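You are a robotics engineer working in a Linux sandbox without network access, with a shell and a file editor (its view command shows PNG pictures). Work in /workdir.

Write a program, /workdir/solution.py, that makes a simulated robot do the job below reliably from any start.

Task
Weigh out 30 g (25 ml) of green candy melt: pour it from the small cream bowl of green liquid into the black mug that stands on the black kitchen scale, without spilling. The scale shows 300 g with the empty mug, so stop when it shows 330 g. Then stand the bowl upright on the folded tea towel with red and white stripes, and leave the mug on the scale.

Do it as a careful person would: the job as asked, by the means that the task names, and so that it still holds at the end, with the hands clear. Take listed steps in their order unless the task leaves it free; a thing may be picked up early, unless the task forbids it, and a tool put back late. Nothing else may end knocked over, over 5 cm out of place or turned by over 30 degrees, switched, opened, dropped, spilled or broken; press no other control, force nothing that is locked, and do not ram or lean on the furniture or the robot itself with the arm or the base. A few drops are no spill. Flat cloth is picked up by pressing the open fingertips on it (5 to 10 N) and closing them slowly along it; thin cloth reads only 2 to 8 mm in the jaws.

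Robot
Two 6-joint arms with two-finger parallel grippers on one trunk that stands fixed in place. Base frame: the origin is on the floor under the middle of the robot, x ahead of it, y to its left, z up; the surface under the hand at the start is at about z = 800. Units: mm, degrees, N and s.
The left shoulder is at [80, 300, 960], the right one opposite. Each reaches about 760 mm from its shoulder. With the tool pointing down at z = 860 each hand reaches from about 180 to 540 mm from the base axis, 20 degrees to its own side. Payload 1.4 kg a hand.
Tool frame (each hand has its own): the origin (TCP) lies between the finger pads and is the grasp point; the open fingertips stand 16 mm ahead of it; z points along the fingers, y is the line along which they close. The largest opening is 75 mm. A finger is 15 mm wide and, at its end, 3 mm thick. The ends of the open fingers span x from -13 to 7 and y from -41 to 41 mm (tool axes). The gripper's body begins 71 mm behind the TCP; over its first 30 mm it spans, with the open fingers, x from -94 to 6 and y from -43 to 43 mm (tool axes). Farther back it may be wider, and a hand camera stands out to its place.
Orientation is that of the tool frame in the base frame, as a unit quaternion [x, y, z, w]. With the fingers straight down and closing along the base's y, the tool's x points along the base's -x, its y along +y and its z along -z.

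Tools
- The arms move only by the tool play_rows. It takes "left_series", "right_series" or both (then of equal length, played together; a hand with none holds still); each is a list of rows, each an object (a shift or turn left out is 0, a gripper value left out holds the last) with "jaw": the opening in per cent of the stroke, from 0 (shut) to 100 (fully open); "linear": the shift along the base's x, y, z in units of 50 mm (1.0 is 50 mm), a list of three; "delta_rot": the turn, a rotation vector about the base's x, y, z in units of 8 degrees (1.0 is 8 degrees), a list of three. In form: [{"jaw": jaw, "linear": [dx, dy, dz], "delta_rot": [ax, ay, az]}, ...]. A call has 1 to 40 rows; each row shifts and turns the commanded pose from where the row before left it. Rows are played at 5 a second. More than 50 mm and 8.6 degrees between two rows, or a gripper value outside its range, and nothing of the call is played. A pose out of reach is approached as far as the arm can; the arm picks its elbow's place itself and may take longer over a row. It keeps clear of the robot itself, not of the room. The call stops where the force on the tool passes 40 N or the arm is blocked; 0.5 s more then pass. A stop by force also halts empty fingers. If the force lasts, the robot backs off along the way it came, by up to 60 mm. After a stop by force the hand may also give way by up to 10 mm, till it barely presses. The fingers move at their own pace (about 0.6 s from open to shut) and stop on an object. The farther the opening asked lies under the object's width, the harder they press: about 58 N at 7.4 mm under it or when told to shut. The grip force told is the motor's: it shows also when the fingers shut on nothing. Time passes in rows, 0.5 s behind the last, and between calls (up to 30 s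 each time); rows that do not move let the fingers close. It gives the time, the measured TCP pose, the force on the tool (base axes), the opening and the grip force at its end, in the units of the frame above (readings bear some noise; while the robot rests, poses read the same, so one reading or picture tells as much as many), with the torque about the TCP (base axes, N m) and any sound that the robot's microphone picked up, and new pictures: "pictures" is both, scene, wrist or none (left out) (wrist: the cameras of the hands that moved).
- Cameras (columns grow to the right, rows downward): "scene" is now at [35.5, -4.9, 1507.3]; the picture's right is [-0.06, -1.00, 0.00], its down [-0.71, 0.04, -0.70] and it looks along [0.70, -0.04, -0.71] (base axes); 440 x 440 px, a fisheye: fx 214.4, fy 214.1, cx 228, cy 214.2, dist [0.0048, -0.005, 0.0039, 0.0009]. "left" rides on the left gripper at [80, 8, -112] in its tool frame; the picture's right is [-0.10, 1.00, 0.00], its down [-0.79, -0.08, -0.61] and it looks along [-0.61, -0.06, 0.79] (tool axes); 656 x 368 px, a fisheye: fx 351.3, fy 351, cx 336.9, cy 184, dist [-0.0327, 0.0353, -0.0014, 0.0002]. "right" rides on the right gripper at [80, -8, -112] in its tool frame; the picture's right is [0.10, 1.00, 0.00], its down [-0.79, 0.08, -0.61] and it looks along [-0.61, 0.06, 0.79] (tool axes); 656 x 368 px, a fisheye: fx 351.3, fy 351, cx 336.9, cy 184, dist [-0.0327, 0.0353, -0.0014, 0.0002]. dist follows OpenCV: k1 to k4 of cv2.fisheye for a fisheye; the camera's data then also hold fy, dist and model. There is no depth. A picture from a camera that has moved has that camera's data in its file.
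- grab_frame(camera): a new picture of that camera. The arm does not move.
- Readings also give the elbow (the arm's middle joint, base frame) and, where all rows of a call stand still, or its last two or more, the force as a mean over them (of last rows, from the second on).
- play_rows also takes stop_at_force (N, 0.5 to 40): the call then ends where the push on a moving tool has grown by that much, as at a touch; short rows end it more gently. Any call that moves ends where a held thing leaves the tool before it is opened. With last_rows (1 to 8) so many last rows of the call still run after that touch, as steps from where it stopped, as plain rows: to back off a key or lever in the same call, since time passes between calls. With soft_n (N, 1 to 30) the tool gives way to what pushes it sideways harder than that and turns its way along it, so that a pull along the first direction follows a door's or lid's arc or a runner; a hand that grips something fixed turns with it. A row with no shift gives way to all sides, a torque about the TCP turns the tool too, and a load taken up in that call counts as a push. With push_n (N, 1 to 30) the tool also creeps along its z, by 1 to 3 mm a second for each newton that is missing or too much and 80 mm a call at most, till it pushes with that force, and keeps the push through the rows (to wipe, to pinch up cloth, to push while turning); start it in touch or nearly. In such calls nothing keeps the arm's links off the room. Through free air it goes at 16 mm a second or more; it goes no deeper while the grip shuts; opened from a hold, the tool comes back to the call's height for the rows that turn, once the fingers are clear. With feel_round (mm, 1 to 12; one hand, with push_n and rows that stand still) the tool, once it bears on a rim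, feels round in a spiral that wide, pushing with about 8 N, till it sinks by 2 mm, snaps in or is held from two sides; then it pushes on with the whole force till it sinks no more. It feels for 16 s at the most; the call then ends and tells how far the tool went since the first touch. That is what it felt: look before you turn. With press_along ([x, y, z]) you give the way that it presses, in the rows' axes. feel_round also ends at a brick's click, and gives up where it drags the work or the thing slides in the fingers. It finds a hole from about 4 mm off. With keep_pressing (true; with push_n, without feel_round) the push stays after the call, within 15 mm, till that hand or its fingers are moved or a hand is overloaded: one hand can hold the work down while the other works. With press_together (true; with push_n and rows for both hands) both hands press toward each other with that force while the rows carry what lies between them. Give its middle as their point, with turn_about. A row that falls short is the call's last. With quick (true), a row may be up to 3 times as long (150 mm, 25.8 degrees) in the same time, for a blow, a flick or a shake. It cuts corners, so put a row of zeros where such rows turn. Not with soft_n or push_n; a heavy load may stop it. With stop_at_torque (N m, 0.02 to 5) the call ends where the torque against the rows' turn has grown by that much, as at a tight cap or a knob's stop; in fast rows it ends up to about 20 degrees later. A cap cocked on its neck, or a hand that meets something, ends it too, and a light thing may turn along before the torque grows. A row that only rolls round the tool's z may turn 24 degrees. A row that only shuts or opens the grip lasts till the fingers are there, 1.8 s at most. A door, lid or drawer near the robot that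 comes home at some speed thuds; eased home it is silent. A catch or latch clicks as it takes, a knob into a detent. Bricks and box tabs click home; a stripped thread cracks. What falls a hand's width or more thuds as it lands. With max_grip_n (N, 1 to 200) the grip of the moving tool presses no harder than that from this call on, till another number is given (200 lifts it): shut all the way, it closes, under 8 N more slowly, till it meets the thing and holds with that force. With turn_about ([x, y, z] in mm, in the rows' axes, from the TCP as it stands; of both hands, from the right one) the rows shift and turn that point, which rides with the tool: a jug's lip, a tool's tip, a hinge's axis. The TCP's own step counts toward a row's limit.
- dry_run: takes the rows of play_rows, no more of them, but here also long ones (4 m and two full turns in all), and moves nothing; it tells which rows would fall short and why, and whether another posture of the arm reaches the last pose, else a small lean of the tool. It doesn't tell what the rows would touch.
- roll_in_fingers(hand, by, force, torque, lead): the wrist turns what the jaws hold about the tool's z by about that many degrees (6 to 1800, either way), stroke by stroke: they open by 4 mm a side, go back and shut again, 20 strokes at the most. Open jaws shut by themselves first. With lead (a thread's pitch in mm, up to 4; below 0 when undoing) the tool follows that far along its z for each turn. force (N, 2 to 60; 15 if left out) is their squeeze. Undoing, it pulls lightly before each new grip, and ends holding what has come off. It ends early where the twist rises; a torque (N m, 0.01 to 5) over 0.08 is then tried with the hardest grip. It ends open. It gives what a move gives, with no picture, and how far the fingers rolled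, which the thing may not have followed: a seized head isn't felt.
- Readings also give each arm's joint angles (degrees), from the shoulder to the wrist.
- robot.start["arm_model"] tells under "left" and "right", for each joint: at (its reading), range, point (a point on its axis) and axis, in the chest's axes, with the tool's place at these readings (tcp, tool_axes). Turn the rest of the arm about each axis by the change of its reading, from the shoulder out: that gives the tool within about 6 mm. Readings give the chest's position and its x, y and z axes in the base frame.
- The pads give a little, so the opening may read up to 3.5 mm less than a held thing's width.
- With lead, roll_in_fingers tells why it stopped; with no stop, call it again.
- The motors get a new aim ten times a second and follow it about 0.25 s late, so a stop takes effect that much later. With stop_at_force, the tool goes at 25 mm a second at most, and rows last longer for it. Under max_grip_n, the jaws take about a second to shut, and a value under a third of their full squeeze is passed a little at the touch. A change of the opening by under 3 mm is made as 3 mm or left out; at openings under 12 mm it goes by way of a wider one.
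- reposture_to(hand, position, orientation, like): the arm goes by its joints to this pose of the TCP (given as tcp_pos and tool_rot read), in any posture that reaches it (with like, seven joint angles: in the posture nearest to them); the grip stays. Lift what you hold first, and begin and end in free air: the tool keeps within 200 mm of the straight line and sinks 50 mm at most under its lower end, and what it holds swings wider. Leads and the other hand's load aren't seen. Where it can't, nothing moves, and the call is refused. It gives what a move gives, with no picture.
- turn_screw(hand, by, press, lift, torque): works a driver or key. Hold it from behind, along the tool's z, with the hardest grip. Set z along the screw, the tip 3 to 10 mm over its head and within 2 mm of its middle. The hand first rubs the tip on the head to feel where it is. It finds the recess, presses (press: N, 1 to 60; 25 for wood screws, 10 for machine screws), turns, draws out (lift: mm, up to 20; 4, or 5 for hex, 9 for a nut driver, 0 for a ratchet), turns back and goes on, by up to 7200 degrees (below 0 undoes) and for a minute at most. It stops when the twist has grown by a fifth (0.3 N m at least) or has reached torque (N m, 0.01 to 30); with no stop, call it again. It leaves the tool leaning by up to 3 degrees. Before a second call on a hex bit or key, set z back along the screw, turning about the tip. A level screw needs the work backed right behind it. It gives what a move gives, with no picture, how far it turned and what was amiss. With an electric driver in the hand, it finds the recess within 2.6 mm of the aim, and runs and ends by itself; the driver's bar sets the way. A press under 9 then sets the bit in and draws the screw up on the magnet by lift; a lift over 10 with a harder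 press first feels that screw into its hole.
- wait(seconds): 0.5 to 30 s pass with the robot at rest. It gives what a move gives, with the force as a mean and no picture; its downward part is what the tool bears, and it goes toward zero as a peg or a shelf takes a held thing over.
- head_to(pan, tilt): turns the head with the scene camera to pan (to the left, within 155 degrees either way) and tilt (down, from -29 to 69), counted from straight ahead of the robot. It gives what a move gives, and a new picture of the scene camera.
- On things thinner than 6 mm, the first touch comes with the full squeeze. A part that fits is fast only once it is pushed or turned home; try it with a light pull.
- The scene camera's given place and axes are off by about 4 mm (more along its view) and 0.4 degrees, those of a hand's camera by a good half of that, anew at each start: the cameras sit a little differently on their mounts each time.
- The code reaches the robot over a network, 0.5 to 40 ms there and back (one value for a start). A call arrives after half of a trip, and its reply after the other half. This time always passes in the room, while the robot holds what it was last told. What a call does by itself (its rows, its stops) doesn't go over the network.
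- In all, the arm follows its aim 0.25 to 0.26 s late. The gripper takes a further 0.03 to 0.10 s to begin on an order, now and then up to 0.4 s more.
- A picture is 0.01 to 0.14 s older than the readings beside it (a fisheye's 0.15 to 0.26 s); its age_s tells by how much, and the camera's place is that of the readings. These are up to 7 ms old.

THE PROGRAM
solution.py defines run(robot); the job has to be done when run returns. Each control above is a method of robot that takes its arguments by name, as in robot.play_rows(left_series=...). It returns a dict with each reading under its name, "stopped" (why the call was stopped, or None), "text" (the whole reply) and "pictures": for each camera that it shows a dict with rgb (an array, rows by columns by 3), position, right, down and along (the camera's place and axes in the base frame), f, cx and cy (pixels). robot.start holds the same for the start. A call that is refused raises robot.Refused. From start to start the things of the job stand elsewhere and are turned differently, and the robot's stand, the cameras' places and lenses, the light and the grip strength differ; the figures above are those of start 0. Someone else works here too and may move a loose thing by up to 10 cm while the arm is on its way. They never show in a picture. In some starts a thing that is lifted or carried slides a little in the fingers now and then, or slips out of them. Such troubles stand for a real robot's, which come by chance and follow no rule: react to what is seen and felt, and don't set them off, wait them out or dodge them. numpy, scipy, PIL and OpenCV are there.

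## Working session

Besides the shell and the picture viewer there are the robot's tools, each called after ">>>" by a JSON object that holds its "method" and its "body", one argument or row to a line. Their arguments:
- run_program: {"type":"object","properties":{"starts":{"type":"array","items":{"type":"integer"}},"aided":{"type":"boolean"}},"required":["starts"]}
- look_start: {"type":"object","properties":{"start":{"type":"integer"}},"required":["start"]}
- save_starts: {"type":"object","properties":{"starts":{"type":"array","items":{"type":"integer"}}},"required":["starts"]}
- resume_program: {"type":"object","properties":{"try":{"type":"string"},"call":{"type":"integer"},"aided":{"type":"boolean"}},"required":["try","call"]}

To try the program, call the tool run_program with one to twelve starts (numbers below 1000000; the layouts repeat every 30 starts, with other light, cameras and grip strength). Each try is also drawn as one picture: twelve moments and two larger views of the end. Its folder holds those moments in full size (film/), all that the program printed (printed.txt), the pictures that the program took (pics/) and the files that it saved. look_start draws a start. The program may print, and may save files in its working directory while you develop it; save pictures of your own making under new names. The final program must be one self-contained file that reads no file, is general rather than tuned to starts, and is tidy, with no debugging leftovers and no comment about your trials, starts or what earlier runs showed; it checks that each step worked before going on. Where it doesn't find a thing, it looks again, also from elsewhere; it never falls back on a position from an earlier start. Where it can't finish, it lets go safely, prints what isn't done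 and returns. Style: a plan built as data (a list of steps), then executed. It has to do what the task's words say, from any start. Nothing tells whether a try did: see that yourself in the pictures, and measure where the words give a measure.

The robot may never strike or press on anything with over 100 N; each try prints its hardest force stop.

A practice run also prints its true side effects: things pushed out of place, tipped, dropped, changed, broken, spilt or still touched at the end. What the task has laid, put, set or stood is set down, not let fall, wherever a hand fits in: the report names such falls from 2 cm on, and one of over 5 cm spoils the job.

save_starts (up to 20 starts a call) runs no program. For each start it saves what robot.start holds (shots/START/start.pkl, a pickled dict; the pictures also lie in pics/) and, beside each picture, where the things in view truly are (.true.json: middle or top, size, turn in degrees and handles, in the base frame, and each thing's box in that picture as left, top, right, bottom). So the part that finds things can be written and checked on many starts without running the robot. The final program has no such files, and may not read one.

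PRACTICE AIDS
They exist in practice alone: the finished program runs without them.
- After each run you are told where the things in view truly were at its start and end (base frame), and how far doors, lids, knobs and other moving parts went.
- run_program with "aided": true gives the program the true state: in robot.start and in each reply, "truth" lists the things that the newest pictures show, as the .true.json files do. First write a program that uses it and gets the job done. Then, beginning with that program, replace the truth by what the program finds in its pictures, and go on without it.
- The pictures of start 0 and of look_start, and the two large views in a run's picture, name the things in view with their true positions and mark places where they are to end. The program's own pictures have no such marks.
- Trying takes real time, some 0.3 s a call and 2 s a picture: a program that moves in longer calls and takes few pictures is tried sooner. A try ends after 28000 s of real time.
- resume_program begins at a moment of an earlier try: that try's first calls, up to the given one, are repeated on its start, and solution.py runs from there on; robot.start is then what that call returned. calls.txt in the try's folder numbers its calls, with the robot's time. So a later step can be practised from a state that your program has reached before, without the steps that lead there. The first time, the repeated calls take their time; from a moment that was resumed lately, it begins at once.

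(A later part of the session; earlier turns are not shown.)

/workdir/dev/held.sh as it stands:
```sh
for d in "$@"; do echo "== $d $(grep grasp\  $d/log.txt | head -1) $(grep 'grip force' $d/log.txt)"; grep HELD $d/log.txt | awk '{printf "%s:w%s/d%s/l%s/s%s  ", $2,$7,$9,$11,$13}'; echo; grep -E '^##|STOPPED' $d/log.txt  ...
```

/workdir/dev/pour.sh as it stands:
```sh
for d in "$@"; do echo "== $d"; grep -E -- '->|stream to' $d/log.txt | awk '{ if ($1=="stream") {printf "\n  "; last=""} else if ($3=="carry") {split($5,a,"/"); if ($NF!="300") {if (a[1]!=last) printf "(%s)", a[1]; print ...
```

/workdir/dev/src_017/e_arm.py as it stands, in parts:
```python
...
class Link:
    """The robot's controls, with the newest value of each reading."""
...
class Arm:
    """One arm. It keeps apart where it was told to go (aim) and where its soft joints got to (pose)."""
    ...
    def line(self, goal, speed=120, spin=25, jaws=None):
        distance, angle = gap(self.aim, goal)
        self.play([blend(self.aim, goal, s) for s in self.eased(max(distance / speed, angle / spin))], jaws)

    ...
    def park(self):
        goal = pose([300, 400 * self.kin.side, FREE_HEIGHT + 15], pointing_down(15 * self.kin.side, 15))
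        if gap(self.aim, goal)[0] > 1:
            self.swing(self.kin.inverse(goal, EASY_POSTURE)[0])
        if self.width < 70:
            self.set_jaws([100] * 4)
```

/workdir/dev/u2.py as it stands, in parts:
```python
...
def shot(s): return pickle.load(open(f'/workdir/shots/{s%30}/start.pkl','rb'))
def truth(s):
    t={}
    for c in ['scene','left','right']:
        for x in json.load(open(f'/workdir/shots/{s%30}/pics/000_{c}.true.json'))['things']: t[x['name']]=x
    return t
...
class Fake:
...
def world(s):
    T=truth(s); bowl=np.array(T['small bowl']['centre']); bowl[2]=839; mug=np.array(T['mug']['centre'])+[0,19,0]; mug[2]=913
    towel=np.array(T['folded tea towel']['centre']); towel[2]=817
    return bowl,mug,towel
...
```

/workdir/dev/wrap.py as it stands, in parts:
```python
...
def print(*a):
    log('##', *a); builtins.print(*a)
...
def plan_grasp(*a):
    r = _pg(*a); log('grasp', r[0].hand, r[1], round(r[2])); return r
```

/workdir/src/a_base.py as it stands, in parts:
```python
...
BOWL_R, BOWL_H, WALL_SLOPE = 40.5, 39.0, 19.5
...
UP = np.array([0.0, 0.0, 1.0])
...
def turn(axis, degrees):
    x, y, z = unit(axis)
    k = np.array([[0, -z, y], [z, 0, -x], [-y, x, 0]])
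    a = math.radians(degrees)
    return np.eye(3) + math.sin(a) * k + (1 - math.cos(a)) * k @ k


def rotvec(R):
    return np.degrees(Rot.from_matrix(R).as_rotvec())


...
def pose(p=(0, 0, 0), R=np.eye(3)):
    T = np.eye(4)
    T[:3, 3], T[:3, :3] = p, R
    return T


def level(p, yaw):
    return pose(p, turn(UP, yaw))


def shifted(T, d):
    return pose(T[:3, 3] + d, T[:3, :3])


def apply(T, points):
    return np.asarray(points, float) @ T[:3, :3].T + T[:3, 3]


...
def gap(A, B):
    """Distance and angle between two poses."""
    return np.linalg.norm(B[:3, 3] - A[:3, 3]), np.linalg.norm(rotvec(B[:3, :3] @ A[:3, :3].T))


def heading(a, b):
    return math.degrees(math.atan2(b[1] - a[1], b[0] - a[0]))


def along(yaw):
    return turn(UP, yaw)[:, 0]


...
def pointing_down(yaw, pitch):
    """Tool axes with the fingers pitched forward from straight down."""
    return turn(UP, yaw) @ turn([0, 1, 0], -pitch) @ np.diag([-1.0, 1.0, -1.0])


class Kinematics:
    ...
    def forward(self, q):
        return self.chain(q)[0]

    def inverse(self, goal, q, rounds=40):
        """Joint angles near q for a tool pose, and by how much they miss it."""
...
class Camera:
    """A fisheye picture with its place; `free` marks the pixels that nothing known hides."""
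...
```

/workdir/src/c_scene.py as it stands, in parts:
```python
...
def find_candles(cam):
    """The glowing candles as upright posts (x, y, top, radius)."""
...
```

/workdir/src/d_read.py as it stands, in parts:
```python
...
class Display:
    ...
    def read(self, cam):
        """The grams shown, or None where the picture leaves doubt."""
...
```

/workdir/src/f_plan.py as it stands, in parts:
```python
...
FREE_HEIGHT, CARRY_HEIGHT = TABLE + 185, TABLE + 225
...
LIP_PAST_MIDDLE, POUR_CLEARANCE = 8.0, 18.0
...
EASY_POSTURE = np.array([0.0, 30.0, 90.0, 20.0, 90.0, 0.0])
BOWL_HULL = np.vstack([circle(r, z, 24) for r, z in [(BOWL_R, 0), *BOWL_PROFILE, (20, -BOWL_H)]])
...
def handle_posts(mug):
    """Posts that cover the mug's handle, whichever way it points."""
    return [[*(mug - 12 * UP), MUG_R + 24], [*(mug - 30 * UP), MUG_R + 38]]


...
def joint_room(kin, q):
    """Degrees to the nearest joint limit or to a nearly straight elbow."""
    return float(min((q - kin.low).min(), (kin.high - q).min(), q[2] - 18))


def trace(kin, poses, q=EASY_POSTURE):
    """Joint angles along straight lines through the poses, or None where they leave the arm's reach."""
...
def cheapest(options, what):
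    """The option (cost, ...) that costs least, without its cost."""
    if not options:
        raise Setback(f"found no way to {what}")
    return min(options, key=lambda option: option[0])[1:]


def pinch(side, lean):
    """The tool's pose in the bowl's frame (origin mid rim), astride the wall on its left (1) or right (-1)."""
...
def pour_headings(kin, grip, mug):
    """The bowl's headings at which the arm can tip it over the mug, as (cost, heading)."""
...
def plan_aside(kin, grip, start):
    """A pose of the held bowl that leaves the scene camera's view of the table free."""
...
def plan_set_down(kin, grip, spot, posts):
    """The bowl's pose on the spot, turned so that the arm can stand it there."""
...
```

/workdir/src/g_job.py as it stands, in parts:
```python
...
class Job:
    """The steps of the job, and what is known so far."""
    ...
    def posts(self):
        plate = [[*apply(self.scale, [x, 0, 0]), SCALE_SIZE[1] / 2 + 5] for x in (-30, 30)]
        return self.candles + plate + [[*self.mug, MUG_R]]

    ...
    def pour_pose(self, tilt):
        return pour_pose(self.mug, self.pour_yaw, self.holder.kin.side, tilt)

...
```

```bash
cd /workdir; cat dev/t11.py; cat dev/build.sh; cat > dev/t28.py <<'EOF'
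exec(open('/workdir/dev/u2.py').read())
from multiprocessing import Pool
def one(s):
    st=shot(s); job=Job(Fake(st)); bowl,mug,towel=world(s)
    T=truth(s); sc=np.array(T['kitchen scale']['centre']) if 'kitchen scale' in T else mug
    job.mug=mug; job.scale=level([mug[0]-18,mug[1],818],0); job.candles=find_candles(Camera(st['pictures']['scene']))
    arm,lean,yaw=plan_grasp(job.arms,bowl,mug,job.posts()); kin=arm.kin
    y0=cheapest(pour_headings(kin,pinch(kin.side,lean),mug),'')[0]
    out='%2d %5s lean %d swing %3.0f:'%(s,arm.hand,lean,(y0-heading(kin.shoulder,mug))*kin.side)
    def elbow(yaw,l):
        q=EASY_POSTURE; e=[]
        for t in (0,15,30,42):
            q,m=kin.inverse(shifted(pour_pose(mug,yaw,kin.side,t)@pinch(kin.side,l),8*UP),q); e.append(min(q[2],joint_room(kin,q)+18) if m<0.5 else 0)
        return min(e)
    for d in (0,10,20,30):
        es=[(elbow(heading(kin.shoulder,mug)+kin.side*sw,lean-d),sw) for sw in range(-40,61,10)]
        out+='  -%d: %3.0f best %3.0f@%3d'%(d,elbow(y0,lean-d),*max(es))
    return out
with Pool(2) as p:
    for o in p.map(one,range(30)): print(o)
EOF
time python3 dev/t28.py
```

```text
exec(open('/workdir/dev/u2.py').read())
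import time
for s in map(int,sys.argv[1:]):
    st=shot(s); j=Job(Fake(st)); bowl,mug,towel=world(s); j.mug=mug; j.scale=pose(mug+[-18,-1,-95]); j.candles=[[mug[0]+295,mug[1]-39,950,38],[mug[0]+456,mug[1]+264,988,38]]
    t0=time.time(); posts=j.posts()
    try:
        arm,lean,yaw=plan_grasp(j.arms,bowl,mug,posts); posts=posts+handle_posts(mug); t1=time.time(); kin=arm.kin
        grip=pinch(kin.side,lean); py=cheapest(pour_headings(kin,grip,mug),'tip')[0]; peek=plan_peek(arm,grip,mug,py)
        cam=arm.camera_at(peek@grip); cam.hide_behind(apply(peek,BOWL_HULL)); vis=sample(cam.free,cam.project(mug+circle(39))).mean()
        back=np.clip(np.linalg.norm((bowl-kin.shoulder)[:2])-520,0,65); up=level([*(bowl-back*along(heading(kin.shoulder,bowl)))[:2],CARRY_HEIGHT],yaw)
        sy=heading(np.zeros(2),plan_set_down(kin,grip,towel,posts)[:2,0])
        way=([B@grip for B in (level(bowl+40*UP,yaw),shifted(up,8*UP),level(peek[:3,3]+45*UP,py),peek,pour_pose(mug,py,kin.side,0),shifted(pour_pose(mug,py,kin.side,0),25*UP),level([*towel[:2],995],sy))]); path=trace(kin,way)
        if not path: print('   seg',[i for i in range(len(way)-1) if not trace(kin,way[i:i+2])],[i for i in range(len(way)) if not trace(kin,way[i:i+1])])
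        v=[a for a in j.arms if a is not arm][0]; v.q_aim=v.kin.inverse(pose([300,400*v.kin.side,1000],pointing_down(15*v.kin.side,15)),EASY_POSTURE)[0]
        tipping=[pour_pose(mug,py,kin.side,t) for t in (0,25,50)]; q0=trace(kin,[tipping[0]@grip])[0]
        others=np.vstack([balls(kin,kin.inverse(B@grip,q0)[0]) for B in tipping]+[[*apply(B,-10*UP),43] for B in tipping])
        disp=mug+[-104,-1,-95]; t2=time.time(); q=plan_view(v,disp,others,posts,[]); c=v.camera_at(v.kin.forward(q)).p-disp
        asd=[plan_aside(kin,grip,B)[:2,3].round() for B in (up,level([*peek[:2,3],CARRY_HEIGHT],py),level([*towel[:2],CARRY_HEIGHT],sy))]
        qp=kin.inverse(pose([300,400*kin.side,1000],pointing_down(15*kin.side,15)),EASY_POSTURE)[0]; qh=trace(kin,[approach(kin,level(bowl+8*UP,yaw),lean)[0]])[0]
        px=[arm.camera_at(T).project(bowl-15*UP)[1].round() for T in approach(kin,level(bowl+8*UP,yaw),lean)[1:2]]; q4=trace(kin,[level(bowl,yaw)@grip]); q4=q4 and q4[0][2].round()
        a2,l2,y2=plan_grasp(j.arms,towel+39*UP,mug,j.posts()); p2=trace(a2.kin,approach(a2.kin,level(towel+39*UP,y2),l2))
        print(s,'px',px[0],'q4',q4,'regrip',a2.hand,l2,'%.0f %.0f'%(y2-heading(a2.kin.shoulder,towel),max(q[2] for q in p2)),'|',arm.hand,lean,'sw %.0f pour %.0f set %.0f'%(yaw-heading(kin.shoulder,bowl),py-heading(kin.shoulder,mug),sy-heading(kin.shoulder,towel)),'vis %.2f'%vis,'path',path and '%.0f'%min(room(balls(kin,q),posts) for q in path),
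              'swing %.0f'%min(room(balls(kin,q),posts) for q in np.linspace(qp,qh,12)),'set %.0f'%room(balls(kin,trace(kin,[level(towel+39*UP,sy)@grip])[0]),posts),'view %.0f %.0f'%(np.linalg.norm(c),np.degrees(np.arcsin(unit(c)[2]))),q.round().astype(int),'t %.1f %.1f'%(t1-t0,time.time()-t2))
    except Setback as e: print(s,'FAIL',e)
#!/bin/bash
cd /workdir; cat src/[a-z]_*.py $@ > solution.py; python3 -c "import ast;ast.parse(open('solution.py').read())"; wc -l solution.py
 0  left lean 56 swing  10:  -0:  84 best  84@  0  -10:  66 best  66@ 10  -20:  34 best  34@ 10  -30:   0 best   0@ 60
 1  left lean 48 swing  10:  -0:  70 best  70@ 10  -10:  42 best  42@ 10  -20:   0 best   0@ 60  -30:   0 best   0@ 60
 2 right lean 38 swing  10:  -0:  65 best  68@  0  -10:  55 best  56@  0  -20:  43 best  44@  0  -30:  32 best  33@  0
 3 right lean 46 swing  10:  -0:  65 best  69@  0  -10:  67 best  69@  0  -20:  53 best  54@  0  -30:  39 best  40@  0
 4  left lean 54 swing  10:  -0:  83 best  83@ 10  -10:  74 best  74@  0  -20:  52 best  53@  0  -30:   0 best   0@ 60
 5  left lean 56 swing  10:  -0:  55 best  55@ 10  -10:   0 best   0@ 60  -20:   0 best   0@ 60  -30:   0 best   0@ 60
 6 right lean 42 swing  10:  -0:  68 best  72@  0  -10:  61 best  63@  0  -20:  47 best  49@  0  -30:  34 best  35@  0
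 7  left lean 56 swing  10:  -0:  83 best  83@ 10  -10:  78 best  78@  0  -20:  56 best  58@  0  -30:  14 best  14@ 10
 8 right lean 38 swing  10:  -0:  70 best  72@  0  -10:  54 best  56@  0  -20:  38 best  40@  0  -30:  21 best  22@  0
 9 right lean 38 swing  10:  -0:  65 best  68@  0  -10:  55 best  55@  0  -20:  43 best  44@  0  -30:  32 best  33@  0
10 right lean 38 swing  10:  -0:  65 best  68@  0  -10:  55 best  55@  0  -20:  43 best  44@  0  -30:  32 best  33@  0
11  left lean 44 swing  10:  -0:  61 best  61@ 10  -10:   0 best   0@ 60  -20:   0 best   0@ 60  -30:   0 best   0@ 60
12  left lean 62 swing  10:  -0:  85 best  85@ 10  -10:  80 best  80@ 10  -20:  58 best  58@ 10  -30:   0 best   0@ 60
13  left lean 46 swing  10:  -0:  50 best  50@ 10  -10:   0 best   0@ 60  -20:   0 best   0@ 60  -30:   0 best   0@ 60
14  left lean 40 swing  10:  -0:  50 best  50@ 10  -10:   0 best   0@ 60  -20:   0 best   0@ 60  -30:   0 best   0@ 60
15  left lean 42 swing  10:  -0:  48 best  48@ 10  -10:   0 best   0@ 60  -20:   0 best   0@ 60  -30:   0 best   0@ 60
16  left lean 40 swing  10:  -0:  53 best  53@ 10  -10:   0 best   0@ 60  -20:   0 best   0@ 60  -30:   0 best   0@ 60
17 right lean 38 swing  10:  -0:  65 best  68@  0  -10:  55 best  56@  0  -20:  43 best  44@  0  -30:  32 best  33@  0
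18 right lean 38 swing  10:  -0:  70 best  72@  0  -10:  54 best  56@  0  -20:  38 best  40@  0  -30:  21 best  22@  0
19 right lean 38 swing  10:  -0:  70 best  72@  0  -10:  54 best  56@  0  -20:  38 best  40@  0  -30:  21 best  22@  0
20 right lean 56 swing  10:  -0:  75 best  80@  0  -10:  81 best  81@ 10  -20:  64 best  65@  0  -30:  44 best  47@  0
21  left lean 46 swing  10:  -0:  66 best  66@ 10  -10:  33 best  33@ 10  -20:   0 best   0@ 60  -30:   0 best   0@ 60
22  left lean 40 swing  10:  -0:  50 best  50@ 10  -10:   0 best   0@ 60  -20:   0 best   0@ 60  -30:   0 best   0@ 60
23  left lean 44 swing  10:  -0:  74 best  74@  0  -10:  52 best  53@  0  -20:   0 best   0@ 60  -30:   0 best   0@ 60
24  left lean 44 swing  10:  -0:  74 best  74@  0  -10:  52 best  53@  0  -20:   0 best   0@ 60  -30:   0 best   0@ 60
25 right lean 48 swing  10:  -0:  62 best  67@  0  -10:  70 best  72@  0  -20:  56 best  57@  0  -30:  42 best  43@  0
26 right lean 38 swing  10:  -0:  70 best  72@  0  -10:  55 best  57@  0  -20:  41 best  42@  0  -30:  26 best  27@  0
27  left lean 40 swing  10:  -0:  50 best  50@ 10  -10:   0 best   0@ 60  -20:   0 best   0@ 60  -30:   0 best   0@ 60
28 right lean 48 swing  10:  -0:  69 best  74@  0  -10:  70 best  72@  0  -20:  55 best  56@  0  -30:  39 best  41@  0
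29  left lean 40 swing  10:  -0:  50 best  50@ 10  -10:   0 best   0@ 60  -20:   0 best   0@ 60  -30:   0 best   0@ 60
real	0m41.447s
user	1m18.355s
sys	0m0.502s
```

```bash
cd /workdir; cat > dev/t29.py <<'EOF'
exec(open('/workdir/dev/u2.py').read())
from multiprocessing import Pool
def pp(mug,yaw,way,tilt):
    tipped = pose(R=turn(along(way + 90), tilt)) @ level(-BOWL_R * along(way), yaw)
    height = POUR_CLEARANCE - apply(tipped, BOWL_HULL)[:, 2].min()
    return shifted(tipped, mug + height * UP + LIP_PAST_MIDDLE * along(way))
def one(s):
    st=shot(s); job=Job(Fake(st)); bowl,mug,towel=world(s)
    job.mug=mug; job.scale=level([mug[0]-18,mug[1],818],0); job.candles=find_candles(Camera(st['pictures']['scene']))
    arm,lean,yaw=plan_grasp(job.arms,bowl,mug,job.posts()); kin=arm.kin
    y0=cheapest(pour_headings(kin,pinch(kin.side,lean),mug),'')[0]
    assert gap(pp(mug,y0,y0-90*kin.side,30),pour_pose(mug,y0,kin.side,30))[0]<1e-6
    out='%2d %5s lean %d:'%(s,arm.hand,lean)
    def elbow(yaw,l,dl):
        q=EASY_POSTURE; e=[]
        for t in (8,15,30,42):
            q,m=kin.inverse(shifted(pp(mug,yaw,yaw-kin.side*(90+dl),t)@pinch(kin.side,l),8*UP),q); e.append(min(q[2],joint_room(kin,q)+18) if m<0.5 else 0)
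        return min(e)
    for d in (0,10,20,30):
        out+='  -%d:'%d+''.join('%3.0f'%elbow(y0,lean-d,dl) for dl in (0,15,30,45,60))
    return out
with Pool(2) as p:
    for o in p.map(one,[0,1,2,5,8,11,12,13,14,15,16,21,23]): print(o)
EOF
time python3 dev/t29.py
```

```text
 0  left lean 56:  -0: 84 87 78 62 49  -10: 66 75 75 76 69  -20: 34 51 52 54 55  -30:  0  0  0  0  0
 1  left lean 48:  -0: 70 78 79 78 65  -10: 42 57 58 58 59  -20:  0  0  0  0  0  -30:  0  0  0  0  0
 2 right lean 38:  -0: 66 59 49 41 35  -10: 55 62 60 51 44  -20: 43 50 53 55 55  -30: 32 39 41 43 45
 5  left lean 56:  -0: 55 65 65 65 58  -10:  0 35 36 37 38  -20:  0  0  0  0  0  -30:  0  0  0  0  0
 8 right lean 38:  -0: 70 78 67 58 52  -10: 54 63 66 68 62  -20: 38 47 50 52 55  -30: 21 31 34 36 38
11  left lean 44:  -0: 61 71 71 72 73  -10:  0 45 46 48 49  -20:  0  0  0  0  0  -30:  0  0  0  0  0
12  left lean 62:  -0: 85 86 67 51 37  -10: 80 86 86 70 56  -20: 58 68 69 70 71  -30:  0 42 43 44 46
13  left lean 46:  -0: 50 61 62 62 63  -10:  0 19 23 27 29  -20:  0  0  0  0  0  -30:  0  0  0  0  0
14  left lean 40:  -0: 50 62 62 63 64  -10:  0 25 28 30 33  -20:  0  0  0  0  0  -30:  0  0  0  0  0
15  left lean 42:  -0: 48 60 61 62 62  -10:  0  0 18 24 27  -20:  0  0  0  0  0  -30:  0  0  0  0  0
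16  left lean 40:  -0: 53 64 65 66 66  -10:  0 32 34 36 38  -20:  0  0  0  0  0  -30:  0  0  0  0  0
21  left lean 46:  -0: 66 75 75 76 69  -10: 33 51 52 53 54  -20:  0  0  0  0  0  -30:  0  0  0  0  0
23  left lean 44:  -0: 74 83 85 79 69  -10: 52 63 66 68 69  -20:  0 38 39 41 42  -30:  0  0  0  0  0
real	0m16.107s
user	0m30.474s
sys	0m0.244s
```

```bash
cd /workdir; cat > dev/x5.py <<'EOF'


def run(robot):
    link = Link(robot); arm = Arm(link, "left"); kin = arm.kin
    arm.park()
    for base in ([-40, 40, 60, 20, 80, 10], [-10, 45, 60, -10, 100, -10], [-55, 55, 60, 30, 100, 20]):
        for e in (30, 22, 18, 14, 10, 6):
            q = np.array(base, float); q[1] += (60 - e) / 2; q[3] += (60 - e) / 2 * 0; q[2] = e
            T = kin.forward(q)
            row = {"linear": ((T[:3, 3] - arm.aim[:3, 3]) / 50).tolist(), "delta_rot": (rotvec(T[:3, :3] @ arm.aim[:3, :3].T) / 8).tolist()}
            r = robot.dry_run(left_series=[row])
            print(base, e, T[:3, 3].round(), r["text"][:300].replace("\n", " | "))
    arm.line(pose([560, 400, 1080], pointing_down(15, 15)))
    print(link.readings["text"][:400]); print(arm.q)
    arm.line(pose([720, 400, 1120], pointing_down(15, 15)))
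    print(link.readings["text"][:900]); print(arm.q, gap(arm.aim, arm.pose), list(link.readings))
    arm.line(pose([500, 400, 1080], pointing_down(15, 15)))
    print(link.readings["text"][:400]); print(arm.q, gap(arm.aim, arm.pose), arm.aim[:3, 3] - arm.pose[:3, 3])
EOF
dev/build.sh dev/x5.py
```

```text
1377 solution.py
```

>>> {"method": "run_program", "body": {
  "starts": [1],
  "aided": true
}}

```text
start 1: the program ran to its end; ended at 10 s after 22 calls; force stops 0; side effects: none; picture: runs/021_start1/film.png
truly, at the start (base frame, mm): small bowl middle [710.0, 47.0, 820.0], turned 106.0 degrees; mug middle [403.0, -168.0, 865.0], turned -90.0 degrees; folded tea towel middle [381.0, 138.0, 808.0], turned -150.0 degrees; right eye of the bomb middle [424.0, 393.0, 866.0], turned -136.0 degrees; left eye of the bomb middle [422.0, 411.0, 866.0], turned -99.0 degrees; chocolate bomb with eyes middle [426.0, 403.0, 833.0], turned -110.0 degrees; paper case of the bomb with eyes middle [425.0, 400.0, 814.0], turned -90.0 degrees; food brush middle [315.0, 400.0, 803.0], turned -90.0 degrees; kitchen scale tare button middle [299.0, -205.0, 819.0], slid to -0.0 (shut 0.0, open 2.0); kitchen scale middle [385.0, -150.0, 809.0], turned -90.0 degrees; round-tip piping bag middle [519.0, -488.0, 820.0]; grass piping nozzle middle [601.0, -394.0, 814.0], turned -177.0 degrees; skeleton hand ornament middle [648.0, 218.0, 821.0], turned -90.0 degrees; grass-tip piping bag middle [602.0, -488.0, 821.0]; short flameless candle middle [698.0, -188.0, 875.0], turned -50.0 degrees; remote off button middle [566.0, 570.0, 815.0], slid to -0.0 (shut 0.0, open 2.0)
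truly, at the end (base frame, mm): small bowl middle [710.0, 47.0, 820.0], turned 106.0 degrees; mug middle [403.0, -168.0, 865.0], turned -90.0 degrees; folded tea towel middle [381.0, 138.0, 808.0], turned -150.0 degrees; kitchen scale tare button middle [299.0, -205.0, 819.0], slid to -0.0 (shut 0.0, open 2.0); kitchen scale middle [385.0, -150.0, 809.0], turned -90.0 degrees; food brush middle [315.0, 400.0, 803.0], turned -90.0 degrees; left eye of the bomb middle [422.0, 411.0, 866.0], turned -99.0 degrees; right eye of the bomb middle [424.0, 393.0, 866.0], turned -136.0 degrees; round-tip piping bag middle [519.0, -488.0, 820.0]; grass piping nozzle middle [601.0, -394.0, 814.0], turned -177.0 degrees; chocolate bomb with eyes middle [426.0, 403.0, 833.0], turned -110.0 degrees; paper case of the bomb with eyes middle [425.0, 400.0, 814.0], turned -90.0 degrees; grass-tip piping bag middle [602.0, -488.0, 821.0]; short flameless candle middle [698.0, -188.0, 875.0], turned -50.0 degrees; eye dish middle [705.0, -410.0, 807.0], turned -90.0 degrees; paper case middle [715.0, -535.0, 814.0], turned -90.0 degrees
truly, parts that move: kitchen scale tare button slides from 0 (shut) to 2 (open) mm: -0 at the start, -0 to -0 on the way, -0 at the end; remote off button slides from 0 (shut) to 2 (open) mm: -0 at the start, -0 to -0 on the way, -0 at the end
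2]
left_force: [-6.7, -1.1, -4.5]
left_torque: [-0.06, -0.04, -0.01]
left_width: 74.9
left_grasp_force: 0.0
left_joint angles: [-14.1, 33.4, 0.0, 43.5, 87.8, 90.0, 0.8]
left_elbow: [220.0, 340.1, 1180.0]
left hand out of reach, approached as far as the arm can: row 11 (row 11: joint 4 at its end (1 is at the 
[-14.03569087  33.37066807  43.58180969  87.78322899  89.96606431
   0.79660787]
clock: 6.7
left_tcp_pos: [463.3, 399.8, 1050.8]
left_tool_rot: [-0.128, 0.983, 0.015, 0.133]
left_force: [-5.2, -1.2, -3.9]
left_torque: [-0.01, -0.03, -0.05]
left_width: 74.9
left_grasp_force: 0.0
left_joint angles: [-14.0, 34.8, 0.0, 41.2, 88.5, 90.0, 0.9]
left_elbow: [225.9, 341.0, 1176.9]
left hand out of reach, approached as far as the arm can: row 2 (row 2: joint 4 at its end (1 is at the shoulder); short by 12.0 mm and 0.0 degrees)
right_tcp_pos: [396.9, -301.9, 884.5]
right_tool_rot: [0.0, 1.0, 0.0, 0.0]
right_force: [-0.3, -0.3, 0.3]
right_torque: [0.0, 0.02, 0.02]
right_width: 74.9
right_grasp_force: 0.1
right_joint angles: [-0.3, 26.8, 0.0, 93.3, 59.9, 90.0, -0.3]
right_elbow: [199.1, -301.1, 1196.2]
left joints allow a turn about the tool's z of: [120.0, -120.0]
chest position: [-0.1, 0.1, 960.1]
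chest axes: [[1.0, 0.0, 0.0], [0.0, 1.0, 0.0], [0.0, 0.0, 1.0]]
head pan, tilt: 
[-13.98734869  34.91673955  41.0727915   88.          89.96577447
   0.8450142 ] (np.float64(265.86381852369453), np.float64(0.49867392061139815)) ['stopped', 'text', 'clock', 'left_tcp_pos', 'left_tool_rot', 'left_force', 'left_torque', 'left_width', 'left_grasp_force', 'left_joint angles', 'left_elbow', 'right_tcp_pos', 'right_tool_rot', 'right_force', 'right_torque', 'right_width', 'right_grasp_force', 'right_joint angles', 'right_elbow', 'chest position', 'chest axes', 'head pan, tilt', 'truth', 'pictures', 'arm_model', "left joints allow a turn about the tool's z of", 'left hand out of reach, approached as far as the arm can']
clock: 10.1
left_tcp_pos: [246.9, 400.8, 1009.4]
left_tool_rot: [-0.13, 0.982, 0.021, 0.136]
left_force: [2.4, -0.4, 1.6]
left_torque: [0.08, 0.02, 0.05]
left_width: 74.9
left_grasp_force: 0.0
left_joint angles: [-28.3, -17.5, 0.0, 111.9, 70.1, 86.8, -12.7]
left_elbow: [7.9, 272.0, 1212.1]
right_tcp_pos: [396.9, -301.9, 884.5]
right_tool_rot: [0.0, 1.0, 0.0, 0.0]
right_force: [0.2, -0.3, 0.1]
righ
[-28.21999977 -17.49568539 111.95088893  70.05211727  86.77882635
 -12.70945509] (np.float64(262.76341069486824), np.float64(0.8906049846078256)) [253.1  -0.8  70.6]
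```

```bash
cd /workdir; head -20 runs/021_start1/printed.txt | cut -c1-330
```

```text
[-40, 40, 60, 20, 80, 10] 30 [ 614.  717. 1090.] every row is in reach
[-40, 40, 60, 20, 80, 10] 22 [ 622.  724. 1106.] every row is in reach
[-40, 40, 60, 20, 80, 10] 18 [ 625.  726. 1114.] every row is in reach
[-40, 40, 60, 20, 80, 10] 14 [ 627.  728. 1122.] every row is in reach
[-40, 40, 60, 20, 80, 10] 10 [ 629.  730. 1129.] every row is in reach
[-40, 40, 60, 20, 80, 10] 6 [ 630.  731. 1137.] every row is in reach
[-10, 45, 60, -10, 100, -10] 30 [ 776.  463. 1150.] every row is in reach
[-10, 45, 60, -10, 100, -10] 22 [ 780.  464. 1168.] every row is in reach
[-10, 45, 60, -10, 100, -10] 18 [ 780.  464. 1176.] every row is in reach
[-10, 45, 60, -10, 100, -10] 14 [ 780.  464. 1184.] every row is in reach
[-10, 45, 60, -10, 100, -10] 10 [ 778.  464. 1192.] every row is in reach
[-10, 45, 60, -10, 100, -10] 6 [ 776.  463. 1200.] every row is in reach
[-55, 55, 60, 30, 100, 20] 30 [437. 863. 881.] every row is in reach
[-55, 55, 60, 30, 100, 20] 22 [446. 877. 892.] every row is in reach
[-55, 55, 60, 30, 100, 20] 18 [450. 882. 898.] every row is in reach
[-55, 55, 60, 30, 100, 20] 14 [454. 887. 904.] every row is in reach
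[-55, 55, 60, 30, 100, 20] 10 [457. 892. 910.] every row is in reach
[-55, 55, 60, 30, 100, 20] 6 [460. 895. 916.] every row is in reach
clock: 5.7
left_tcp_pos: [458.9, 399.1, 1051.0]
```

```bash
cd /workdir; grep -h "mug_ 30" runs/0{16,17,19,20}*/log.txt | sed -E 's/.* (fit [0-9.]+) at.* d (\[[^]]*\]).*/\1 \2/' | sort -u | tr '\n' ';'; echo; cat > dev/t30.py <<'EOF'
exec(open('/workdir/dev/u2.py').read())
from multiprocessing import Pool
def slid(side,lean,d):
    g=pinch(side,lean); tips=apply(g,[0,0,8]); R=turn(g[:3,1],d); g2=pose(tips-R@tips,R)@g
    l=np.degrees(np.arctan2(-g2[2,0],-g2[2,2]))
    if l>lean: R=R.T; g2=pose(tips-R@tips,R)@g
    return shifted(g2,0.4*d*UP)
def one(s):
    st=shot(s); job=Job(Fake(st)); bowl,mug,towel=world(s)
    job.mug=mug; job.scale=level([mug[0]-18,mug[1],818],0); job.candles=find_candles(Camera(st['pictures']['scene']))
    arm,lean,yaw=plan_grasp(job.arms,bowl,mug,job.posts()); kin=arm.kin
    y0=cheapest(pour_headings(kin,pinch(kin.side,lean),mug),'')[0]
    out='%2d %5s lean %d:'%(s,arm.hand,lean)
    for d in (0,15,25,35):
        g=slid(kin.side,lean,d); now=pour_pose(mug,y0,kin.side,0)
        back = np.clip(np.linalg.norm((now[:3, 3] - kin.shoulder)[:2]) - 520, 0, 65)
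        spot = now[:3, 3] - back * along(heading(kin.shoulder, now[:3, 3])); up=level([*spot[:2],CARRY_HEIGHT+8],y0)
        r='R' if trace(kin,[up@g]) else '-'
        try: plan_aside(kin,g,up); r+='A'
        except Setback: r+='-'
        try: plan_set_down(kin,g,towel,job.posts()+handle_posts(mug)); r+='S'
        except Setback: r+='-'
        out+='  -%d %s'%(d,r)
    return out
with Pool(2) as p:
    for o in p.map(one,[0,1,2,3,4,5,6,8,11,12,13,14,15,16,20,21,23,25,26]): print(o)
EOF
time python3 dev/t30.py
```

```text
fit 0.47 [  7.4  -2.7 -13.3];fit 0.55 [  4.8  -3.5 -11.6];fit 0.55 [  8.3   0.3 -13. ];fit 0.56 [  4.4   1.4 -13.5];fit 0.56 [  6.4  -2.9 -12.3];fit 0.56 [  9.8   0.6 -14.1];fit 0.58 [  6.1  -3.1 -11.5];fit 0.59 [  6.1  -2.1 -11.8];fit 0.62 [-3.  -3.5 -5.8];fit 0.64 [ -0.8  13.7 -22.5];fit 0.69 [  6.6 -18.7   7.3];fit 0.70 [ 6.8 -7.8 -6.4];fit 0.70 [-0.  -6.9 -5.6];fit 0.72 [-11.2 -16.2   4.5];fit 0.72 [0.5 6.4 1.8];fit 0.73 [  0.7 -11.5  24.9];fit 0.74 [-4.7  5.5 -3. ];fit 0.74 [-5.2 -0.4 -2.9];fit 0.74 [3.9 5.3 3.9];fit 0.75 [ 6.4  2.  14.7];fit 0.76 [-3.4 -5.7 -0.1];fit 0.77 [ 9.5 -1.2  8.8];fit 0.78 [-9.5  1.5 14.3];fit 0.79 [ 4.  -3.4  8.7];fit 0.80 [-4.7  5.1 -0.9];fit 0.82 [-0.2 -4.1 -1.3];fit 0.83 [-7.1 -6.   3.2];fit 0.84 [-1.3 -6.9  0.5];fit 0.85 [ -6.7 -10.8  11.3];
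 0  left lean 56:  -0 RAS  -15 RAS  -25 RAS  -35 --S
 1  left lean 48:  -0 RAS  -15 RAS  -25 --S  -35 --S
 2 right lean 38:  -0 RAS  -15 RAS  -25 RAS  -35 --S
 3 right lean 46:  -0 RAS  -15 RAS  -25 RAS  -35 --S
 4  left lean 54:  -0 RAS  -15 RAS  -25 RAS  -35 --S
 5  left lean 56:  -0 RAS  -15 RAS  -25 --S  -35 --S
 6 right lean 42:  -0 RAS  -15 RAS  -25 RAS  -35 --S
 8 right lean 38:  -0 RAS  -15 RAS  -25 --S  -35 ---
11  left lean 44:  -0 RAS  -15 RAS  -25 --S  -35 --S
12  left lean 62:  -0 RAS  -15 RAS  -25 RAS  -35 --S
13  left lean 46:  -0 RAS  -15 RAS  -25 --S  -35 --S
14  left lean 40:  -0 RAS  -15 --S  -25 --S  -35 --S
15  left lean 42:  -0 RAS  -15 --S  -25 --S  -35 --S
16  left lean 40:  -0 RAS  -15 --S  -25 --S  -35 --S
20 right lean 56:  -0 RAS  -15 RAS  -25 RAS  -35 --S
21  left lean 46:  -0 RAS  -15 RAS  -25 --S  -35 --S
23  left lean 44:  -0 RAS  -15 RAS  -25 --S  -35 --S
25 right lean 48:  -0 RAS  -15 RAS  -25 RAS  -35 RAS
26 right lean 38:  -0 RAS  -15 RAS  -25 RAS  -35 ---
real	0m34.199s
user	1m3.110s
sys	0m0.518s
```

```bash
cd /workdir; bash dev/held.sh runs/019* runs/017* | cut -c1-520; cat dev/p.py
```

```text
== runs/019_start10 grasp right 38 -21 grip force 53.8
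t38:w4.8/d23.6/l37.4/s17.5  t42:w4.8/d23.4/l37.1/s17.1  t48:w4.8/d23.6/l36.9/s17.5  t56:w4.8/d24.4/l36.7/s17.8  t77:w4.8/d24.7/l36.5/s17.4  t98:w4.8/d25.1/l36.0/s17.8  t99:w4.8/d25.5/l35.6/s18.6  
== runs/019_start12 grasp left 58 10 grip force 60.2
t39:w5.7/d16.5/l59.2/s18.2  t43:w5.5/d16.3/l59.3/s18.8  t49:w5.5/d17.6/l56.9/s19.5  t56:w5.2/d16.9/l53.8/s19.4  t77:w5.2/d15.8/l54.0/s17.9  t98:w5.1/d15.6/l52.6/s19.5  t99:w5.1/d15.6/l52.8/s19.6  
== runs/019_start26 grasp right 38 3 

== runs/019_start53 grasp left 42 29 grip force 57.5
t43:w5.5/d24.7/l44.4/s20.6  t48:w5.5/d24.7/l44.4/s20.5  t53:w5.5/d24.4/l44.4/s20.4  t60:w5.5/d23.1/l45.5/s19.7  t80:w5.2/d22.7/l42.8/s19.5  t83:w5.2/d22.4/l43.0/s19.3  t104:w5.2/d22.3/l42.9/s19.2  t105:w5.2/d22.3/l42.8/s19.2  
== runs/019_start61 grasp left 48 18 grip force 57.3
t34:w5.8/d20.7/l52.4/s19.5  t38:w5.8/d20.7/l51.6/s18.8  t44:w5.8/d22.0/l49.7/s18.5  t52:w5.8/d23.0/l48.8/s19.6  t72:w5.8/d23.3/l47.2/s19.8  t94:w5.8/d23.5/l46.7/s19.7  t95:w5.8/d23.4/l46.4/s18.7  
== runs/017_start10 grasp right 38 -10 
t38:w4.2/d16.3/l37.8/s18.0  t44:w3.6/d10.5/l37.4/s17.1  t60:w3.6/d10.7/l37.2/s17.4  t133:w3.6/d10.7/l37.6/s18.0  t141:w2.7/d9.5/l35.8/s18.7  
## Could not look at the result: cannot see the bowl.
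## Could not find the bowl, the scale, the mug and the towel: cannot see the bowl.
## Could not find the bowl, the scale, the mug and the towel: cannot see the bowl.
## Could not find the bowl, the scale, the mug and the towel: cannot see the bowl.
## Could not find the bowl, the scale, the mug and the towel: cannot see the bowl.
## Could not find the bowl, the scale, the mug and the towel: cannot see the bowl.
## Could not find the bowl, the scale, the mug and the towel: cannot see the bowl.
## Could not find the bowl, the scale, the mug and the towel: cannot see the bowl.
## Not done: find the bowl, the scale, the mug and the towel.
== runs/017_start13 grasp left 48 5 
t37:w4.3/d17.6/l42.9/s18.7  t43:w4.3/d17.4/l42.8/s18.9  t55:w4.3/d17.4/l42.7/s19.3  t100:w4.1/d17.7/l42.8/s19.1  t159:w4.1/d17.3/l42.7/s19.3  
## Could not look at the result: cannot see the bowl.
## Could not find the bowl, the scale, the mug and the towel: cannot see the bowl.
## Could not find the bowl, the scale, the mug and the towel: cannot see the bowl.
## Could not find the bowl, the scale, the mug and the towel: cannot see the bowl.
## Could not find the bowl, the scale, the mug and the towel: cannot see the bowl.
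## Could not find the bowl, the scale, the mug and the towel: cannot see the bowl.
## Could not find the bowl, the scale, the mug and the towel: cannot see the bowl.
## Could not find the bowl, the scale, the mug and the towel: cannot see the bowl.
## Not done: find the bowl, the scale, the mug and the towel.
== runs/017_start3 grasp left 50 5 
t35:w5.0/d15.6/l50.6/s18.9  t41:w5.0/d14.4/l52.9/s19.8  t53:w5.0/d17.3/l50.0/s22.3  t169:w5.0/d16.3/l49.5/s19.3  
## Not as asked: the scale shows 334 g, more than 330 g.
== runs/017_start31 grasp left 50 9 
t34:w4.2/d15.2/l48.7/s16.5  t39:w4.2/d13.1/l50.5/s17.8  t52:w4.2/d14.3/l49.2/s18.4  t149:w4.2/d14.4/l48.7/s18.7  
## Done: the scale shows 329 g and the bowl stands on the towel.
== runs/017_start4 grasp left 58 18 
t41:w5.1/d13.6/l57.8/s18.1  t45:w5.1/d14.4/l56.9/s19.2  t59:w5.1/d15.3/l54.6/s19.9  t105:w4.7/d14.7/l54.3/s19.0  t149:w4.7/d14.7/l54.6/s19.8  
## Not as asked: the scale shows 335 g, more than 330 g.
== runs/017_start5 grasp left 52 -5 
t48:w5.7/d19.2/l55.1/s20.9  t53:w5.7/d17.8/l55.9/s20.2  t58:w5.1/d16.0/l52.3/s20.2  t63:w4.6/d14.7/l51.2/s20.4  t68:w4.6/d14.3/l52.2/s21.6  t142:w4.6/d14.4/l51.7/s21.9  t152:w4.3/d14.6/l46.5/s21.4  
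## Done: the scale shows 331 g and the bowl stands on the towel.
== runs/017_start50 grasp right 60 -21 
t39:w5.6/d17.2/l54.5/s18.2  t44:w5.4/d15.3/l56.2/s18.2  t58:w5.4/d13.9/l57.7/s18.5  t98:w5.2/d14.7/l56.9/s19.4  t145:w5.2/d15.6/l55.9/s20.1  
## Done: the scale shows 329 g and the bowl stands on the towel.
== runs/017_start53 grasp left 44 19 
t36:w4.5/d16.5/l46.0/s18.8  t41:w4.5/d15.1/l46.5/s18.3  t47:w2.5/d3.9/l43.9/s18.4  t60:w2.2/d3.0/l45.2/s22.1  t121:w4.0/d17.2/l33.4/s16.0  t125:w3.8/d16.4/l32.7/s17.1  t138:w3.8/d17.5/l33.0/s18.2  t197:w3.5/d15.0/l30.4/s18.5  t235:w3.0/d13.5/l28.1/s19.1  
## Could not bring the bowl over the mug: the bowl is sliding out of the fingers.
## Not as asked: the scale shows 334 g, more than 330 g.
== runs/017_start61 grasp left 50 8 
t34:w4.3/d15.3/l49.4/s16.9  t39:w2.0/d-0.2/l63.6/s17.2  
22 STOPPED stopped in row 20 (left hand): the held thing left the tool; the commanded pose is now the measured one clock: 43.7
## Could not pick up the bowl: the left arm was stopped: stopped in row 20 (left hand): the held thing left the tool; the commanded pose is now the measured one
## Could not pick up the bowl: the bowl does not stand where it was seen.
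## Could not pick up the bowl: the bowl does not stand where it was seen.
## Could not pick up the bowl: the bowl does not stand where it was seen.
## Could not pick up the bowl: the bowl does not stand where it was seen.
## Could not pick up the bowl: the bowl does not stand where it was seen.
## Could not pick up the bowl: the bowl does not stand where it was seen.
## Could not pick up the bowl: the bowl does not stand where it was seen.
## Not done: pick up the bowl. The 30 g are not weighed out.
== runs/017_start7 grasp left 60 17 
t34:w5.1/d14.1/l59.7/s16.3  t39:w5.1/d13.8/l60.4/s16.5  t52:w5.1/d15.1/l57.5/s17.8  t118:w5.1/d14.6/l57.4/s18.4  
## Done: the scale shows 329 g and the bowl stands on the towel.
== runs/017_start72 grasp left 62 10 
t39:w7.0/d19.4/l60.3/s18.0  t43:w7.0/d16.4/l62.7/s17.5  t57:w7.0/d18.4/l59.0/s18.2  t94:w6.2/d17.3/l57.5/s17.5  t136:w6.0/d16.9/l57.8/s17.3  t150:w6.0/d17.4/l57.3/s18.0  
## Could not look at the result: cannot see the bowl.
## Could not find the bowl, the scale, the mug and the towel: cannot see the bowl.
## Could not find the bowl, the scale, the mug and the towel: cannot see the bowl.
## Could not find the bowl, the scale, the mug and the towel: cannot see the bowl.
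## Could not find the bowl, the scale, the mug and the towel: cannot see the bowl.
## Could not find the bowl, the scale, the mug and the towel: cannot see the bowl.
## Could not find the bowl, the scale, the mug and the towel: cannot see the bowl.
## Could not find the bowl, the scale, the mug and the towel: cannot see the bowl.
## Not done: find the bowl, the scale, the mug and the towel.
== runs/017_start8 grasp right 38 -4 
t38:w4.2/d18.6/l35.5/s17.5  t42:w4.2/d18.1/l36.0/s18.4  t56:w4.2/d18.0/l36.2/s18.7  t118:w3.8/d17.7/l36.8/s19.7  t132:w3.8/d17.6/l36.5/s19.8  
## Done: the scale shows 329 g and the bowl stands on the towel.
FORCE = 58
```

```bash
cd /workdir; bash dev/pour.sh runs/017_start{3,4,53,5,31,50,7,8,10,13,72} | cut -c1-700
```

```text
== runs/017_start3
[300] [300] (17.0)None (23.0)None None [300] [300] (30.0)301 (30.7)305 308 309 310 (31.4)310 (32.1)312 (32.8)315 (33.5)318 321 322 322 (34.2)323 (34.9)324 (35.6)326 327 328 328 (36.3)329 (37.0)330 (37.7)331 332 333 333 333 (38.4)329 (39.1)329 (39.8)330 (40.5)332 337 [334] [334] [334] [334] 
== runs/017_start4
[300] [300] (27.5)305 310 312 313 313 (28.2)314 (28.9)315 (29.6)317 (30.3)319 323 324 324 [320] [320] (28.3)320 (29.0)320 (29.7)320 (30.4)320 (31.1)321 (31.8)327 329 329 330 328 (32.5)326 (33.2)326 (33.9)327 (34.6)328 (35.3)330 331 332 332 332 (36.0)333 (36.7)333 (37.4)334 [335] [335] [335] [335] 
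== runs/017_start53
[300] [300] (29.0)304 (29.7)309 312 313 314 314 (30.4)315 (31.1)317 (31.8)319 (32.5)321 322 323 324 (33.2)324 (33.9)325 (34.6)326 (35.3)327 329 329 325 (36.0)325 (36.7)330 (37.4)332 [328] [328] (35.4)328 (36.1)328 (36.8)328 (37.5)329 (38.2)329 (38.9)330 331 332 332 333 333 333 (39.6)333 (40.3)334 [334] [334] [334] [334] 
== runs/017_start5
[300] [300] (27.5)304 (28.2)309 311 312 313 (28.9)314 (29.6)316 (30.3)319 321 322 322 (31.0)323 (31.7)325 (32.4)327 328 328 329 (33.1)329 (33.8)330 331 332 332 332 (34.5)333 (35.2)333 (35.9)334 [331] [331] [331] [331] 
== runs/017_start31
[300] [300] (15.5)None (23.0)301 (23.7)303 (24.4)304 (25.1)305 (25.8)307 (26.5)309 311 313 314 315 (27.2)316 (27.9)None None [316] [316] (25.9)316 (26.6)316 (27.3)316 (28.0)316 (28.7)317 (29.4)318 (30.1)322 323 324 325 (30.8)326 326 (31.5)327 (32.2)328 (32.9)328 (33.6)329 (34.3)330 331 332 333 [329] [329] [329] [329] 
== runs/017_start50
[300] [300] (23.0)301 (23.7)302 (24.4)304 (25.1)305 (25.8)307 309 311 313 [311] [311] (23.8)311 (24.5)311 (25.2)311 (25.9)311 (26.6)311 (27.3)311 (28.0)312 (28.7)316 318 318 319 (29.4)320 (30.1)320 (30.8)321 (31.5)322 (32.2)324 325 326 327 323 (32.9)328 (33.6)329 (34.3)329 330 331 332 333 [329] [329] [329] [329] 
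== runs/017_start7
[300] [300] (26.0)306 310 312 313 314 (26.7)314 (27.4)316 (28.1)319 322 323 318 (28.8)319 (29.5)324 (30.2)326 327 328 324 (30.9)324 (31.6)325 (32.3)326 (33.0)332 [329] [329] [329] [329] 
== runs/017_start8
[300] [300] (21.5)301 (22.2)303 (22.9)305 307 308 309 (23.6)310 (24.3)311 (25.0)313 (25.7)314 (26.4)315 (27.1)318 319 320 322 323 324 324 (27.8)325 (28.5)325 (29.2)326 (29.9)327 (30.6)328 329 330 330 331 332 332 332 (31.3)333 (32.0)333 [329] [329] [329] [329] 
== runs/017_start10
[300] [300] (23.0)301 (23.7)305 308 310 312 313 315 316 (24.4)317 (25.1)317 (25.8)318 (26.5)319 (27.2)321 (27.9)322 (28.6)323 324 (29.3)326 327 328 329 330 331 331 331 (30.0)332 (30.7)332 (31.4)326 (32.1)334 [331] [331] [331] [331] 
== runs/017_start13
[300] [300] (26.0)301 (26.7)303 (27.4)305 (28.1)307 [308] [308] (26.1)308 (26.8)309 (27.5)312 308 (28.2)309 (28.9)312 (29.6)310 (30.3)311 (31.0)312 (31.7)313 (32.4)314 (33.1)315 (33.8)316 (34.5)317 (35.2)318 (35.9)319 (36.6)321 (37.3)322 (38.0)324 325 326 327 328 328 (38.7)329 (39.4)329 (40.1)330 331 331 332 333 333 334 [339] [339] [339] [339] 
== runs/017_start72
[300] [300] (21.5)None (23.0)301 (23.7)302 [303] [303] (21.7)303 (22.4)303 (23.1)303 (23.8)306 (24.5)None 308 (25.2)309 (25.9)None 311 (26.6)313 (27.3)314 (28.0)315 (28.7)None 318 (29.4)319 (30.1)320 (30.8)None 323 (31.5)324 326 326 327 328 (32.2)328 (32.9)329 (33.6)330 331 332 332 333 333 (34.3)333 (35.0)334 [331] [331] [331] [331] 
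```

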